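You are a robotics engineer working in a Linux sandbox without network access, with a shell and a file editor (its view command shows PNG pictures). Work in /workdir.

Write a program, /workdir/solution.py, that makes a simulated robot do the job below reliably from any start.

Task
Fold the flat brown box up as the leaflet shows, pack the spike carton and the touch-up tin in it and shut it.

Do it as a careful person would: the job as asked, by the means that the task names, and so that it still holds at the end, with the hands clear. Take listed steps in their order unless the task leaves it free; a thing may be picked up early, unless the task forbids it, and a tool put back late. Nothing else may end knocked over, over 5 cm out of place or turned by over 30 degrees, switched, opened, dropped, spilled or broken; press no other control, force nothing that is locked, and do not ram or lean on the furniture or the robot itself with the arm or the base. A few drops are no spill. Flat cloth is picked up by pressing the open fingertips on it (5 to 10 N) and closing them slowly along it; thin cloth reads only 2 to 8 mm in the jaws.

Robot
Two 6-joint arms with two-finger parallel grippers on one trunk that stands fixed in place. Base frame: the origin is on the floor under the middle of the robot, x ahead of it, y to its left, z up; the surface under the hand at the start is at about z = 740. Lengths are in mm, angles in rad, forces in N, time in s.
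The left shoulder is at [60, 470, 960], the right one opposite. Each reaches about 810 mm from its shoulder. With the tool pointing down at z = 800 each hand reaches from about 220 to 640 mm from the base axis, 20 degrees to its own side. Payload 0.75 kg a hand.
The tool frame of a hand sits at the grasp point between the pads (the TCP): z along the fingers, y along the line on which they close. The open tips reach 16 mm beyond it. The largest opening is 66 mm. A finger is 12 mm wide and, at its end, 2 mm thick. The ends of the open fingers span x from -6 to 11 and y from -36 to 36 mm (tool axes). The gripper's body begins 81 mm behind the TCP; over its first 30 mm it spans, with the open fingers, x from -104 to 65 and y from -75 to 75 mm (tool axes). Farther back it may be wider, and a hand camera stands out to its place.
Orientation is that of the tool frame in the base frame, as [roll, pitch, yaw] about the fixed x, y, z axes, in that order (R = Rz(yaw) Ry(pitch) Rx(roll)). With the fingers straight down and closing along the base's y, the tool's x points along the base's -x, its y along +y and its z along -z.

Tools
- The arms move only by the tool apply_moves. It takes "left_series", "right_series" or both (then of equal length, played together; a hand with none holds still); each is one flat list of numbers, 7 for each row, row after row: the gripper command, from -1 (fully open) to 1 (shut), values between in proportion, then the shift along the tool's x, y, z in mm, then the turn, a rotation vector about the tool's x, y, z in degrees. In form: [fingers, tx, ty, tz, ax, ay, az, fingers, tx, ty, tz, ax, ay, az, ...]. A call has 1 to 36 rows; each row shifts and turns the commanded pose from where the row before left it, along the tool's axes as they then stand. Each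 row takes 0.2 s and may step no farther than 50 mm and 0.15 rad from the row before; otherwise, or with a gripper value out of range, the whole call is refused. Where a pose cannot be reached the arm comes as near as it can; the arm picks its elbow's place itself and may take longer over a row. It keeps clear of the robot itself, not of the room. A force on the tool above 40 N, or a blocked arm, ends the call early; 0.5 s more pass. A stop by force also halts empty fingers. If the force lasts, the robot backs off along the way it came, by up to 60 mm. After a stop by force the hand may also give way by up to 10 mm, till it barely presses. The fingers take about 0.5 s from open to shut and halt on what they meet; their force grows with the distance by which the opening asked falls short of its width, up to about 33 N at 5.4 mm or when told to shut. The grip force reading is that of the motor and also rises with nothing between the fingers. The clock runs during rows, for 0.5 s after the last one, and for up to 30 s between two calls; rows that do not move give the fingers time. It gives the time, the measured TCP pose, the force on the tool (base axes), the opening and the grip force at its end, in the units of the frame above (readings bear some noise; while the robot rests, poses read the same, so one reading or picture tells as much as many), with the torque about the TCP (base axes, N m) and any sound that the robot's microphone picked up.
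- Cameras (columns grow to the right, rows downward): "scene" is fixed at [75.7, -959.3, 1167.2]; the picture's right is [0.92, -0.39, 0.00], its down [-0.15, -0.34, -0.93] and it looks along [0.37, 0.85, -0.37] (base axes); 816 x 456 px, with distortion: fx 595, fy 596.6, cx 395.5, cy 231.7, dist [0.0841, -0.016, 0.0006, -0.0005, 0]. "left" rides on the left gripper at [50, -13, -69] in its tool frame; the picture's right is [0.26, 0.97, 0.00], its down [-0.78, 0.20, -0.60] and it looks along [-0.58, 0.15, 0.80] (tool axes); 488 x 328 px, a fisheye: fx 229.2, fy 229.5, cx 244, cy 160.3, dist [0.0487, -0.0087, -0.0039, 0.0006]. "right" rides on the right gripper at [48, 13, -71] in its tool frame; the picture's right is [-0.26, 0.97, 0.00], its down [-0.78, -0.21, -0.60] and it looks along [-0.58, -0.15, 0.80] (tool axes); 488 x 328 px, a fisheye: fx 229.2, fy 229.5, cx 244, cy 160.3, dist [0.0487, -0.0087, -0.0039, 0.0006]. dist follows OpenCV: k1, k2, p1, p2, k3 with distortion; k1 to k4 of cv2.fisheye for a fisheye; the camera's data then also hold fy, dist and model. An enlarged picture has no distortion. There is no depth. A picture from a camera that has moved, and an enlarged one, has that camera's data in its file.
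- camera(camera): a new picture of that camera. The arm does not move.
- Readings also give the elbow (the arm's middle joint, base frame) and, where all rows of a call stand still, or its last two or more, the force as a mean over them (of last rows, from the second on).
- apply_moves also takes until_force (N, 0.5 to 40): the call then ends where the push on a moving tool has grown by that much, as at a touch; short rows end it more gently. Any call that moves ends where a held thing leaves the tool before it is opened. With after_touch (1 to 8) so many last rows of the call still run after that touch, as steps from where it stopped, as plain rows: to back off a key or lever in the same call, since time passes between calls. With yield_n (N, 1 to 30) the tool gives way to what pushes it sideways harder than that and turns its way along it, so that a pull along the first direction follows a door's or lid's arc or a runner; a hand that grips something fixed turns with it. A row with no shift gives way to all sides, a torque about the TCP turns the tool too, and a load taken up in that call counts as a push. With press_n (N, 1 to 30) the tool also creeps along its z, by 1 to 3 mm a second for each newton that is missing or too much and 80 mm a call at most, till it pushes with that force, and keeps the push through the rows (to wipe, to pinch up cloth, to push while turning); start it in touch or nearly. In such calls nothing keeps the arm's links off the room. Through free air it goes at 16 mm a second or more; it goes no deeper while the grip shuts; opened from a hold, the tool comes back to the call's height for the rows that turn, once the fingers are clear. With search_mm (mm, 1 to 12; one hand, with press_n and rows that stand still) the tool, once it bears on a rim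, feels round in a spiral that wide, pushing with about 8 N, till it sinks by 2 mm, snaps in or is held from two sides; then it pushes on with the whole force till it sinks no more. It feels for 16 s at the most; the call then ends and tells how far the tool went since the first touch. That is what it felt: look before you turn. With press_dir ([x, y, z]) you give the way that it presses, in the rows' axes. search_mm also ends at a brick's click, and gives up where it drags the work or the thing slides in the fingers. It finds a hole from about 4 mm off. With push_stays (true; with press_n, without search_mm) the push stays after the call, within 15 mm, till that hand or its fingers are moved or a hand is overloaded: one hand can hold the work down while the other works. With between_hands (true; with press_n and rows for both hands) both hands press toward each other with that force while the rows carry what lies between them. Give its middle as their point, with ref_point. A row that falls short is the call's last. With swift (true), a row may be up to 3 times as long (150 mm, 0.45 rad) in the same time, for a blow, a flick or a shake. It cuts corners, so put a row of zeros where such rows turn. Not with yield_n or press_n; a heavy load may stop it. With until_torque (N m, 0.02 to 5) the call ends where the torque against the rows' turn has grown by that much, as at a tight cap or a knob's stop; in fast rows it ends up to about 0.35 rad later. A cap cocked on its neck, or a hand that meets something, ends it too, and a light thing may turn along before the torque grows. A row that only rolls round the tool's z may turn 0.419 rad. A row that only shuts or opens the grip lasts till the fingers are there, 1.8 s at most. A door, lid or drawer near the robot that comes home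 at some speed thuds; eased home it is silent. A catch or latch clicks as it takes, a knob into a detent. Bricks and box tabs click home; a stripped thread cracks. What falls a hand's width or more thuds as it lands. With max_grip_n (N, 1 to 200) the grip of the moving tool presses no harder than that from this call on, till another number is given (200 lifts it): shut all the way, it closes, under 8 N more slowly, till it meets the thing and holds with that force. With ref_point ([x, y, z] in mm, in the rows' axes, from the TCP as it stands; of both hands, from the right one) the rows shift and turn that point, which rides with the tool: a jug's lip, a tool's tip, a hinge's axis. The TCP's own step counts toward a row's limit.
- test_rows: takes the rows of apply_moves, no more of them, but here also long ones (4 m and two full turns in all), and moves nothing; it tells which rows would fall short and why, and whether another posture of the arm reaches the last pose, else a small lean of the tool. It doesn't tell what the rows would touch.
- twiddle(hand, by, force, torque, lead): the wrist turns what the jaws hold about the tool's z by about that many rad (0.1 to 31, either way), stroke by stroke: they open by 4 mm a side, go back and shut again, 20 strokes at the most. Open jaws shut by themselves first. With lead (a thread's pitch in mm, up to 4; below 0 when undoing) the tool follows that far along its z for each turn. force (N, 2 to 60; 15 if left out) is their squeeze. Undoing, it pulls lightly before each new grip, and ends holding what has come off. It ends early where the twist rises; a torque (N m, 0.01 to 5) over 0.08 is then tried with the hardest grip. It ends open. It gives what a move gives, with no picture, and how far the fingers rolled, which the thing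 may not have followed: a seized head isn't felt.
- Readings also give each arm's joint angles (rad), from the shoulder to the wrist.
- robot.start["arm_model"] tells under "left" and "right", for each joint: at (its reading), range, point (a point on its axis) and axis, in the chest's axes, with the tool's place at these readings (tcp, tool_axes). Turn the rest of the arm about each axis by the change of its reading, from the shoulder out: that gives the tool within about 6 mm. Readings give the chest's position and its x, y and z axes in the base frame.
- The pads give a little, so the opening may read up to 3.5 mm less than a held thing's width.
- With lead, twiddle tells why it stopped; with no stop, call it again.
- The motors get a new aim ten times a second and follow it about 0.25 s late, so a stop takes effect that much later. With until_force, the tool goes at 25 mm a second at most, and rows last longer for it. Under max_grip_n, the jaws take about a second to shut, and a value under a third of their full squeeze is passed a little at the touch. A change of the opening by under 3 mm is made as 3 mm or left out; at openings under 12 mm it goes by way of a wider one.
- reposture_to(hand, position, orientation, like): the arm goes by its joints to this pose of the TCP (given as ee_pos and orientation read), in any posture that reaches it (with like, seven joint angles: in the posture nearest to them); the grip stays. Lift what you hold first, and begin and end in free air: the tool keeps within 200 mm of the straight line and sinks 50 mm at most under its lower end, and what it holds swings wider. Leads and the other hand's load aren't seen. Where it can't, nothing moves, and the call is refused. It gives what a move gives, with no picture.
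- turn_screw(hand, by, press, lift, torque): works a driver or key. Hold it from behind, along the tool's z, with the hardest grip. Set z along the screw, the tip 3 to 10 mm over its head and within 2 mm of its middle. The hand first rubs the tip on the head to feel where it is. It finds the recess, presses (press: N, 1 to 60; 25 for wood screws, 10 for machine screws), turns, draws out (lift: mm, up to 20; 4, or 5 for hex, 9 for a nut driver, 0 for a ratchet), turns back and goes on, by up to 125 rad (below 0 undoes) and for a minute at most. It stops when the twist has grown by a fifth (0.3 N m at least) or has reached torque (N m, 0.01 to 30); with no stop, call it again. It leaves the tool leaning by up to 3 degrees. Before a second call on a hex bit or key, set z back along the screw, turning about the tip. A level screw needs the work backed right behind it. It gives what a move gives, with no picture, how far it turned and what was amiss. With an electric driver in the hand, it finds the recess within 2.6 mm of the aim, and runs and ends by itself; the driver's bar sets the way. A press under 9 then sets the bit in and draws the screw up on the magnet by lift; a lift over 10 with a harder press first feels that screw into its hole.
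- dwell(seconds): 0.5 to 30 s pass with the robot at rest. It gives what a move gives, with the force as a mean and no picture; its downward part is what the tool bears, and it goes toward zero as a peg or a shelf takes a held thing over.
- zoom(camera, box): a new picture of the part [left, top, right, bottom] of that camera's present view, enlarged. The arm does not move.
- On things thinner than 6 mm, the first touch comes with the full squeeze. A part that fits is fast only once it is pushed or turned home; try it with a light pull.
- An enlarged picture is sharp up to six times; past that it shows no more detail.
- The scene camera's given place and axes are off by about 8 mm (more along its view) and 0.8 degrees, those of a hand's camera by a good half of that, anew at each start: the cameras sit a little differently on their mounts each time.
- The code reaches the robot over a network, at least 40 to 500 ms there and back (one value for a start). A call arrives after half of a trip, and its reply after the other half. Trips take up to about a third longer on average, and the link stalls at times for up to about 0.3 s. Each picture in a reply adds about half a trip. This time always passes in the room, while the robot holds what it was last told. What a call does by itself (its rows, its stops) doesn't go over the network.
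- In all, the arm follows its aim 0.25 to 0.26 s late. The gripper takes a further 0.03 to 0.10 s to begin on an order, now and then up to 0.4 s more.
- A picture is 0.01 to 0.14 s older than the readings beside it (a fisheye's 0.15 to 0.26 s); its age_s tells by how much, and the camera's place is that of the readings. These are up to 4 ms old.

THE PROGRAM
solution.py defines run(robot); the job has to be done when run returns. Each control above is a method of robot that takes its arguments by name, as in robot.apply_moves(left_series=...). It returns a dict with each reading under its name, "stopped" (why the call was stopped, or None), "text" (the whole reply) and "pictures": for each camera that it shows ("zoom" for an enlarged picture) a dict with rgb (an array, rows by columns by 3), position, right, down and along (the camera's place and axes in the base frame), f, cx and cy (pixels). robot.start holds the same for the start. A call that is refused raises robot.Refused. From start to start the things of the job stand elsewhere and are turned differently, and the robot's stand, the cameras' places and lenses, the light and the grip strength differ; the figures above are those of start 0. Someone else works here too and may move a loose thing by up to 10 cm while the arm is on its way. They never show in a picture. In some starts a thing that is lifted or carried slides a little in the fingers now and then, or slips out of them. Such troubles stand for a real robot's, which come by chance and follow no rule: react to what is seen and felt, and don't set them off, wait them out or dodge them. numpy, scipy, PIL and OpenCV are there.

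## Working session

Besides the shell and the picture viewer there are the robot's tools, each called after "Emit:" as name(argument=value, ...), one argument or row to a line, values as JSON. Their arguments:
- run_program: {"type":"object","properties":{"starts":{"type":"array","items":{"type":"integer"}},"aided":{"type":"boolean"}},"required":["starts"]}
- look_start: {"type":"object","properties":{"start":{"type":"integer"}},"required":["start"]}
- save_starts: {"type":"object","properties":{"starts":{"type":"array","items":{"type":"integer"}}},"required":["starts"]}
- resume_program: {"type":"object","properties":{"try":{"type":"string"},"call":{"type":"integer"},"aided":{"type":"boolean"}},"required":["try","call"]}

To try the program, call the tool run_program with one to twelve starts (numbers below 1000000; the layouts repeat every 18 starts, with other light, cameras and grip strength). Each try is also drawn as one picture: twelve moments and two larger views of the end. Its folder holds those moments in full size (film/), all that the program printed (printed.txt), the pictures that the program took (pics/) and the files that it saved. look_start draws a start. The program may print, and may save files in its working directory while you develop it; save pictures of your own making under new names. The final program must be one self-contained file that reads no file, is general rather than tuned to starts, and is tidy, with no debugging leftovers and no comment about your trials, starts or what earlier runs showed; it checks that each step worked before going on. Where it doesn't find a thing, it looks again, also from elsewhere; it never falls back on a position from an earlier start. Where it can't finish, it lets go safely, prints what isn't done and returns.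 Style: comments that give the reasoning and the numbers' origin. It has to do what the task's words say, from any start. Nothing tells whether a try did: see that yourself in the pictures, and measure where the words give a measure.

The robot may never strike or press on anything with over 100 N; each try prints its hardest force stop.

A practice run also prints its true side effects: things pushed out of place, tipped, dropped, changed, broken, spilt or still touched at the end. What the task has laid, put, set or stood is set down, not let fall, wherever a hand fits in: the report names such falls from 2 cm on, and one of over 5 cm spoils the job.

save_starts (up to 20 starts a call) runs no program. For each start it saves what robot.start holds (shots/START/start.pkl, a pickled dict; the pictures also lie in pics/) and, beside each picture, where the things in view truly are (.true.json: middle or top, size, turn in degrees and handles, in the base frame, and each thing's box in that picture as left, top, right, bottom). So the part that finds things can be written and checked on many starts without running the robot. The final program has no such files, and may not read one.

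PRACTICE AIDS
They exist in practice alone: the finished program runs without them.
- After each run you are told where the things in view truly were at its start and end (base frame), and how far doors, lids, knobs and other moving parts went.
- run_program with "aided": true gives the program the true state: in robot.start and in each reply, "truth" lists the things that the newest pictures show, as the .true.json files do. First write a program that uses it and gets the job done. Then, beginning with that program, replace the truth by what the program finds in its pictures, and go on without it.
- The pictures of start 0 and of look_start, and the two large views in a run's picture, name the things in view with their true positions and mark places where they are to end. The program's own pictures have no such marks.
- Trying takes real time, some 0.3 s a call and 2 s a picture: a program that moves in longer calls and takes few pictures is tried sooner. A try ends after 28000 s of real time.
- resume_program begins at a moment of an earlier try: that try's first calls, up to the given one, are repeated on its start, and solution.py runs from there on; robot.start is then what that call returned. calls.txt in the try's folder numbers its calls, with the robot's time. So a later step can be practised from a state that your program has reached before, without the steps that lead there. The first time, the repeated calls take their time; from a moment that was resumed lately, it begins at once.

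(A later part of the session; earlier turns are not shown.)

```bash
cd /workdir; ls dev; wc -l dev/*.py
```

```text
arms.py
arms_old.py
base.py
dry.py
e1.py
e10.py
e11.py
e12.py
e13.py
e14.py
e15.py
e16.py
e17.py
e18.py
e19.py
e2.py
e20.py
e21.py
e22.py
e3.py
e4.py
e5.py
e6.py
e7.py
e8.py
e9.py
geo.py
job.py
job_old.py
last.sh
lib.py
mk.sh
mont.py
off.py
plan.py
rec.py
s1.pkl
s2.pkl
s3.pkl
s4.pkl
s5.pkl
show.sh
  140 dev/arms.py
  124 dev/arms_old.py
   61 dev/base.py
   34 dev/dry.py
   11 dev/e1.py
   20 dev/e10.py
   51 dev/e11.py
   36 dev/e12.py
   13 dev/e13.py
   42 dev/e14.py
   36 dev/e15.py
   11 dev/e16.py
   15 dev/e17.py
   13 dev/e18.py
   33 dev/e19.py
   21 dev/e2.py
    3 dev/e20.py
   13 dev/e21.py
   15 dev/e22.py
   16 dev/e3.py
   19 dev/e4.py
    7 dev/e5.py
   18 dev/e6.py
   16 dev/e7.py
   22 dev/e8.py
   24 dev/e9.py
   71 dev/geo.py
  251 dev/job.py
  244 dev/job_old.py
    6 dev/lib.py
   15 dev/mont.py
    4 dev/off.py
   22 dev/plan.py
   11 dev/rec.py
 1438 total
```

```bash
cd /workdir/dev; cat base.py arms.py geo.py
```

```text
import numpy as np, cv2, time, pickle, re
from scipy.spatial.transform import Rotation as Rot
from scipy.spatial.distance import cdist
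np.set_printoptions(precision=1, suppress=True, linewidth=200)
TABLE = 740.0
TIP = 16.0
def unit(v):
    v = np.asarray(v, float); return v / np.linalg.norm(v)
def rot(axis, deg):
    return Rot.from_rotvec(unit(axis) * np.radians(deg)).as_matrix()
def pose(R, p):
    T = np.eye(4); T[:3, :3] = R; T[:3, 3] = p; return T
def inv(T):
    return pose(T[:3, :3].T, -T[:3, :3].T @ T[:3, 3])
def xf(T, p):
    return np.asarray(p, float) @ T[:3, :3].T + T[:3, 3]
def frame(z, y):
    z = unit(z); y = np.asarray(y, float); y = unit(y - z * (y @ z))
    return np.column_stack([np.cross(y, z), y, z])
def rotvec(R):
    return Rot.from_matrix(R).as_rotvec()
def angle(R):
    return np.degrees(np.linalg.norm(rotvec(R)))
SH = {'left': np.array([60., 470, 960]), 'right': np.array([60., -470, 960])}
UP, FORE, HAND = 305.9, 300.0, 200.0
def ik(side, T):
    """joint angles (waist azimuth, elbow stretch 0..1, forearm roll, wrist pitch, wrist roll) in deg"""
    R = T[:3, :3]; w = T[:3, 3] - HAND * R[:, 2] - SH[side]
    az = np.arctan2(w[1], w[0]); r = np.hypot(w[0], w[1]); d = np.hypot(r, w[2])
    c = np.clip((d * d + FORE**2 - UP**2) / (2 * d * FORE), -1, 1)
    el = np.arctan2(w[2], r) - np.arccos(c)
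    fx = np.array([np.cos(el) * np.cos(az), np.cos(el) * np.sin(az), np.sin(el)])
    fy = np.array([-np.sin(az), np.cos(az), 0]); fz = np.cross(fx, fy)
    z = R[:, 2]
    pitch = np.arccos(np.clip(z @ fx, -1, 1)); roll = np.arctan2(z @ fy, -z @ fz)
    ax = np.cos(roll) * fy + np.sin(roll) * fz
    y = R[:, 1]
    spin = np.arctan2(np.cross(ax, y) @ z, ax @ y)
    return np.array([np.degrees(az), d, np.degrees(roll), np.degrees(pitch), np.degrees(spin)])
def fk(side, q):
    """q (deg): azimuth, upper arm elevation, elbow bend, forearm roll, wrist pitch, wrist roll"""
    az, up, bend, roll, pitch, spin = np.radians(q)
    d = lambda e: np.array([np.cos(e) * np.cos(az), np.cos(e) * np.sin(az), np.sin(e)])
    fx = d(up - bend); fy = np.array([-np.sin(az), np.cos(az), 0]); fz = np.cross(fx, fy)
    ax = np.cos(roll) * fy + np.sin(roll) * fz
    z = np.cos(pitch) * fx + np.sin(pitch) * np.cross(ax, fx)
    y = np.cos(spin) * ax + np.sin(spin) * np.cross(z, ax)
    return pose(np.column_stack([np.cross(y, z), y, z]), SH[side] + UP * d(up) + FORE * fx + HAND * z)
def joints(side, T):
    az, d, roll, pitch, spin = ik(side, T)
    w = T[:3, 3] - HAND * T[:3, 2] - SH[side]
    up = np.arctan2(w[2], np.hypot(w[0], w[1])) + np.arccos(np.clip((d * d + UP**2 - FORE**2) / (2 * d * UP), -1, 1))
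    bend = np.pi - np.arccos(np.clip((UP**2 + FORE**2 - d * d) / (2 * UP * FORE), -1, 1))
    return np.array([az, np.degrees(up), np.degrees(bend), roll, pitch, spin])
def jac(side, q, tip=0.0):
    """6x6: mm and rad of the tool per rad of each joint"""
    T = fk(side, q); J = np.zeros((6, 6))
    for i in range(6):
        U = fk(side, q + 0.01 * np.eye(6)[i])
        J[:, i] = np.r_[xf(U, [0, 0, tip]) - xf(T, [0, 0, tip]), rotvec(U[:3, :3] @ T[:3, :3].T)] / np.radians(0.01)
    return J
SIDES = ('left', 'right')
LOG = open('log.txt', 'w')
REC = []
def log(*a):
    print(*a, file=LOG, flush=True)
def between(A, B, s):
    R = A[:3, :3] @ Rot.from_rotvec(s * rotvec(A[:3, :3].T @ B[:3, :3])).as_matrix()
    return pose(R, A[:3, 3] + s * (B[:3, 3] - A[:3, 3]))
def apart(A, B, mm, deg):
    return max(np.linalg.norm(A[:3, 3] - B[:3, 3]) / mm, angle(A[:3, :3].T @ B[:3, :3]) / deg)
DEAD = np.array([0.15, 0.8, 0.4, 0.2, 0.3, 0.15])
STIFF = np.array([60., 290, 300, 24, 140, 12])
class Arms:
    def __init__(s, robot, state=None):
        s.robot = robot; s.r = robot.start; s.T = {}
        s.take(robot.start)
        s.cmd = {h: s.at(h) for h in SIDES}; s.grip = {h: -1.0 for h in SIDES}; s.n = 0
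        s.load = {h: np.zeros(3) for h in SIDES}; s.aim = dict(s.cmd); s.fr = {h: np.zeros(6) for h in SIDES}
        s.scene = robot.start.get('pictures', {}).get('scene')
        if state: s.__dict__.update(pickle.load(open(state, 'rb')))
    def take(s, r):
        if 'left_ee_pos' in r: s.r = r
        for t in r.get('truth') or []: s.T[t['name'].replace('flat brown box ', '')] = t
    def at(s, h):
        return pose(Rot.from_euler('xyz', s.r[h + '_orientation']).as_matrix(), s.r[h + '_ee_pos'])
    def force(s, h): return np.array(s.r[h + '_ft_force'])
    def box(s):
        b = s.T['flat brown box']
        return pose(rot([0, 0, 1], b['yaw']), [b['centre'][0], b['centre'][1], TABLE])
    def angles(s):
        b = s.T['flat brown box']
        out = 'box%s y%d t%d ' % (I(b['centre']), b['yaw'], b['tilt'])
        for n, t in sorted(s.T.items()):
            if 'now' in t and abs(t['now']) > 0.7: out += ''.join(w[0] for w in n.split()).upper() + '=%.0f ' % t['now']
        return out
    def command(s, h, T, load):
        """the pose to ask for, so that the soft, sticky joints bring the tip to T while it pushes with load"""
        q = joints(h, T)
        return fk(h, q + DEAD * s.fr[h] + np.degrees(jac(h, q, TIP)[:3].T @ load / 1000 / STIFF))
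    def go(s, left=None, right=None, step=30.0, turn=7.0, hold=0, learn=False, swing=False, push={}, press=None, along=None, carrying=False, **kw):
        """each hand: a pose, or a list of poses / (pose, grip) / grip; k-th entries are reached together"""
        way = {h: w if isinstance(w, list) else [w] for h, w in (('left', left), ('right', right)) if w is not None}
        rows = {h: [] for h in way}; cur = {h: s.aim[h] for h in way}; g = dict(s.grip)
        for k in range(max(len(w) for w in way.values())):
            tgt = {}; n = 1
            for h, w in way.items():
                e = w[k] if k < len(w) else cur[h]
                if isinstance(e, tuple): e, g[h] = e
                elif np.isscalar(e): g[h] = e; e = cur[h]
                tgt[h] = e
            if swing:
                Q = {h: (joints(h, cur[h]), joints(h, tgt[h])) for h in way}
                at = lambda h, t: fk(h, Q[h][0] + t * (Q[h][1] - Q[h][0]))
            else: at = lambda h, t: between(cur[h], tgt[h], t)
            for h in way:
                Ts = [at(h, t) for t in np.linspace(0, 1, 11 if swing else 2)]
                for a, b in zip(Ts, Ts[1:]): n = max(n, int(np.ceil((len(Ts) - 1) * apart(a, b, step, turn) - 1e-6)))
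            for h in way: rows[h] += [(at(h, (i + 1) / n), g[h]) for i in range(n)]
            cur = tgt
        N = len(next(iter(rows.values())))
        want = {h: np.array(push.get(h, s.load[h]), float) for h in way}; down = {}
        if press:
            down = {h: s.aim[h][:3, 2] if along is None else unit(along) for h in way}
            want = {h: w + (press - w @ down[h]) * down[h] for h, w in want.items()}
            kw['press_n'] = press
            if along is not None: kw['press_dir'] = (s.cmd[next(iter(way))][:3, :3].T @ unit(along)).tolist()
        todo = []
        for k in range(N + hold):
            for h in way:
                T, s.grip[h] = rows[h][min(k, N - 1)]
                if not press: s.fr[h] = np.clip(s.fr[h] + (joints(h, T) - joints(h, s.aim[h])) / 0.3, -1, 1)
                s.aim[h] = T; s.load[h] = s.load[h] + (want[h] - s.load[h]) / max(N - k, 1)
            todo.append({h: (s.command(h, s.aim[h], s.load[h]), s.grip[h]) for h in way})
        why = s.send(todo, down, carrying, kw)
        if why: return why
        for h in way:
            off = s.at(h)[:3, 3] - s.aim[h][:3, 3]
            if press: s.aim[h] = moved(s.aim[h], (off @ down[h]) * down[h]); s.cmd[h] = s.command(h, s.aim[h], s.load[h])
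            elif learn: s.cmd[h] = moved(s.cmd[h], off)
    def send(s, todo, down, carrying, kw):
        slips = 0
        while todo:
            args = {h + '_series': [] for h in todo[0]}; sent = []
            while todo and len(sent) < 36:
                n = int(max(apart(s.cmd[h], T, 46, 8.2) for h, (T, _) in todo[0].items())) + 1
                for h, (T, grip) in todo[0].items():
                    T = between(s.cmd[h], T, 1 / n); R = s.cmd[h][:3, :3]; shift = T[:3, 3] - s.cmd[h][:3, 3]; s.cmd[h] = T
                    if down: shift -= (shift @ down[h]) * down[h]
                    args[h + '_series'] += [float(grip), *(R.T @ shift).tolist(), *np.degrees(rotvec(R.T @ T[:3, :3])).tolist()]
                sent.append(todo.pop(0) if n == 1 else todo[0])
            r = s.robot.apply_moves(**args, **kw); s.take(r); s.n += 1
            extra = [l for l in r['text'].split('\n') if l and not l.startswith(('t:', 'left_', 'right_', 'chest', 'left joints', 'right joints', 'stops so far'))]
            REC.append((s.n, dict(s.cmd), dict(s.aim), {k: v for k, v in r.items() if k != 'pictures'})); pickle.dump(REC, open('rec.pkl', 'wb'))
            if extra: log('   !!', s.n, extra)
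            why = r['stopped'] or ('out of reach' if 'out of reach' in r['text'] else None)
            if why:
                s.cmd = {h: s.at(h) for h in SIDES}; slips += 1
                if 'left the tool' in why and not carrying and slips < 6:
                    todo = sent[int(re.search(r'row (\d+)', why)[1]) - 1:] + todo
                    idle = {h: (s.command(h, s.aim[h], 0.85 * s.load[h]), s.grip[h]) for h in SIDES if not down}
                    todo = [{**idle, **row} for row in todo[:1] + todo]
                    continue
                for h in SIDES: s.aim[h] = s.cmd[h]; s.fr[h] = np.zeros(6); s.load[h] = np.zeros(3)
                return why
    def rep(s, tag='', hands=SIDES):
        o = '%s #%d ' % (tag, s.n)
        for h in hands:
            B = s.box(); R = B[:3, :3].T
            o += '%s p%s e%s F%s ' % (h[0].upper(), I(xf(inv(B) @ s.at(h), [0, 0, TIP])), I(R @ (xf(s.at(h), [0, 0, TIP]) - xf(s.aim[h], [0, 0, TIP]))), I(R @ s.force(h)))
        log(o + s.angles())
    def pic(s, cam, box=None):
        r = s.robot.camera(camera=cam) if box is None else s.robot.zoom(camera=cam, box=[int(v) for v in box])
        s.take(r); s.n += 1
        return r['pictures'][cam if box is None else 'zoom']
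    def save(s, name):
        pickle.dump({k: getattr(s, k) for k in 'load cmd aim fr grip n scene T'.split()}, open(name + '.pkl', 'wb')); log('saved', name, 'at call', s.n)
def project(c, P):
    P = np.atleast_2d(P) - c['position']
    x, y, z = P @ c['right'], P @ c['down'], P @ c['along']
    f, fy = c['f'], c.get('fy', c['f']); k = c.get('dist')
    if c.get('model') == 'fisheye':
        r = np.hypot(x, y) + 1e-9; t = np.arctan2(r, z)
        d = t * (1 + k[0] * t**2 + k[1] * t**4 + k[2] * t**6 + k[3] * t**8) / r
        return np.stack([c['cx'] + f * x * d, c['cy'] + fy * y * d], -1)
    x, y = x / z, y / z
    if k is not None:
        r2 = x * x + y * y; d = 1 + k[0] * r2 + k[1] * r2**2 + k[4] * r2**3
        x, y = x * d + 2 * k[2] * x * y + k[3] * (r2 + 2 * x * x), y * d + k[2] * (r2 + 2 * y * y) + 2 * k[3] * x * y
    return np.stack([c['cx'] + f * x, c['cy'] + fy * y], -1)
def tip_pose(p, z, y):
    R = frame(z, y); return pose(R, np.asarray(p, float) - TIP * R[:, 2])
def moved(T, d):
    T = T.copy(); T[:3, 3] += d; return T
def I(v): return '(' + ','.join('%d' % round(x) for x in v) + ')'
def lean(d, deg): return np.r_[unit(d) * np.sin(np.radians(deg)), -np.cos(np.radians(deg))]
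def look(A, p, w=150):
    c = A.scene
    u, v = project(c, p)[0]; h = w * 0.56
    u = np.clip(u, w, 816 - w); v = np.clip(v, h, 456 - h)
    return A.pic('scene', [u - w, v - h, u + w, v + h])
# panel: parent, point on the hinge, outward direction when flat, outline (flat blank, mm)
def mirrored(P): return [(-x, y) for x, y in P][::-1]
def both(P): return P + mirrored(P)
PANELS = {'floor': (None, (0, 0), (0, 1), both([(86.5, -81.5), (86.5, 81.5)])),
          'front': ('floor', (0, -81.5), (0, -1), both([(86.5, -134.6), (86.5, -81.5)])),
          'top': ('front', (0, -134.6), (0, -1), both([(81.5, -141.5), (81.5, -134.6)])),
          'inner': ('top', (0, -141.5), (0, -1), both([(79.5, -189), (81.5, -141.5)])),
          'back': ('floor', (0, 81.5), (0, 1), both([(86.5, 81.5), (86.5, 134.6)])),
          'lid': ('back', (0, 134.6), (0, 1), both([(82.5, 134.6), (82.5, 287.5)])),
          'flap': ('lid', (0, 287.5), (0, 1), both([(78, 287.5), (66, 333.5)]))}
for s_, n_ in ((1, 'R'), (-1, 'L')):
    m_ = (lambda P: P) if s_ > 0 else mirrored
    PANELS['side' + n_] = ('floor', (86.5 * s_, 0), (s_, 0), m_([(86.5, -78.3), (139.5, -78.3), (139.5, 78.3), (86.5, 78.3)]))
    PANELS['fear' + n_] = ('side' + n_, (113 * s_, -78.3), (0, -1), m_([(89, -136.5), (127, -136.5), (137, -118), (137, -78.3), (89, -78.3)]))
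    PANELS['bear' + n_] = ('side' + n_, (113 * s_, 78.3), (0, 1), m_([(89, 78.3), (137, 78.3), (137, 118), (127, 136.5), (89, 136.5)]))
    PANELS['wing' + n_] = ('lid', (82 * s_, 227), (s_, 0), m_([(82, 141), (92, 142), (104, 151), (114, 163), (128.5, 190), (128.5, 264), (82, 281)]))
TRUE = {'front': 'front wall', 'top': 'wall top', 'inner': 'inner wall', 'back': 'back wall', 'lid': 'lid', 'flap': 'lid flap',
        'sideR': 'right side', 'sideL': 'left side', 'fearR': 'right front ear', 'fearL': 'left front ear',
        'bearR': 'right back ear', 'bearL': 'left back ear', 'wingR': 'right lid wing', 'wingL': 'left lid wing'}
MID = 1.5
def placed(ang):
    """box-frame transform of each panel's flat coordinates for the given fold angles"""
    out = {'floor': np.eye(4)}
    for n, (par, h, d, _) in PANELS.items():
        if par:
            R = rot([d[1], -d[0], 0], ang.get(n, 0)); h = np.array([*h, MID])
            out[n] = out[par] @ pose(R, h - R @ h)
    return out
def fill(P, step):
    P = np.array(P, float); pts = []
    for a, b in zip(P, np.roll(P, -1, 0)):
        pts += list(np.linspace(a, b, int(np.linalg.norm(b - a) / step) + 2)[:-1])
    lo, hi = P.min(0), P.max(0)
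    for x in np.arange(lo[0] + step, hi[0] - step / 2, step):
        for y in np.arange(lo[1] + step, hi[1] - step / 2, step):
            if cv2.pointPolygonTest(P.astype(np.float32), (x, y), False) > 0: pts.append((x, y))
    return np.c_[np.array(pts), np.full(len(pts), MID)]
CLOUD = {n: fill(p[3], 12) for n, p in PANELS.items()}
def card(B, ang, skip=()):
    Ts = placed(ang); P = np.vstack([xf(Ts[n], CLOUD[n]) for n in PANELS if n not in skip])
    return xf(B, P[P[:, 2] > 6])
def balls(w):
    """the hand as spheres (x, y, z, radius; tool frame) at opening w: fingers first, then the body"""
    f = [(2, 2, 12, 5), (2, 4, 2, 7), (1, 8, -12, 10), (7, 13, -32, 12), (-7, 13, -32, 12), (14, 15, -55, 14), (-14, 15, -55, 14), (16, 18, -75, 16), (-16, 18, -75, 16)]
    f = [(x, s * (y + w / 2), z, r) for s in (1, -1) for x, y, z, r in f]
    b = [(x, y, -97, 18) for x in (-12, 12) for y in (-58, -30, 0, 30, 58)]
    b += [(56, 0, -74, 24), (40, 0, -100, 22), (-80, 0, -112, 30), (-50, 0, -115, 28), (0, 0, -130, 44), (0, 0, -165, 42), (0, 0, -200, 44)]
    return np.array(f + b, float)
NF = 18
def body(h, T, w):
    S = balls(w); P = xf(T, S[:, :3]); q = joints(h, T)
    az, e = np.radians([q[0], q[1] - q[2]]); fx = np.array([np.cos(e) * np.cos(az), np.cos(e) * np.sin(az), np.sin(e)])
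    return np.r_[np.c_[P, S[:, 3]], [[*(P[-1] - k * fx), 36] for k in (50, 100, 150, 200)]]
def gap(S, U):
    return (cdist(S[:, :3], U[:, :3]) - S[:, 3:] - U[:, 3]).min()
def ease(h, T):
    """how far (about mm) the pose is from the arm's limits"""
    az, d, roll, pitch, spin = ik(h, T)
    return min(595 - d, 6 * (joints(h, T)[1] - 11), d - 180, 2 * (pitch - 18), 2 * (120 - pitch), 2 * (110 - abs(roll)), 2 * (165 - abs(spin)))
def room(S):
    """clearance of the hand's body from the table, the robot's base plate and the leaflet"""
    b = S[NF:]
    plate = np.hypot(np.maximum(S[:, 0] - 177, 0), np.maximum(S[:, 2] - 835, 0)) - S[:, 3]
    return min((b[:, 2] - b[:, 3] - TABLE).min(), plate.min(), (650 + 0.3 * (S[:, 2] - TABLE) - S[:, 0] - S[:, 3]).min())
def finger(p, z, out, flip, w=66):
    """pose with the tip of the finger on the side `out` at p"""
    R = frame(z, flip * np.asarray(out, float))
    return pose(R, np.asarray(p, float) - TIP * R[:, 2] - flip * w / 2 * R[:, 1] - 2 * R[:, 0])
OTHER = {'left': 'right', 'right': 'left'}
def true_angles(A):
    return {n: A.T[t]['now'] for n, t in TRUE.items() if t in A.T and 'now' in A.T[t]}
```

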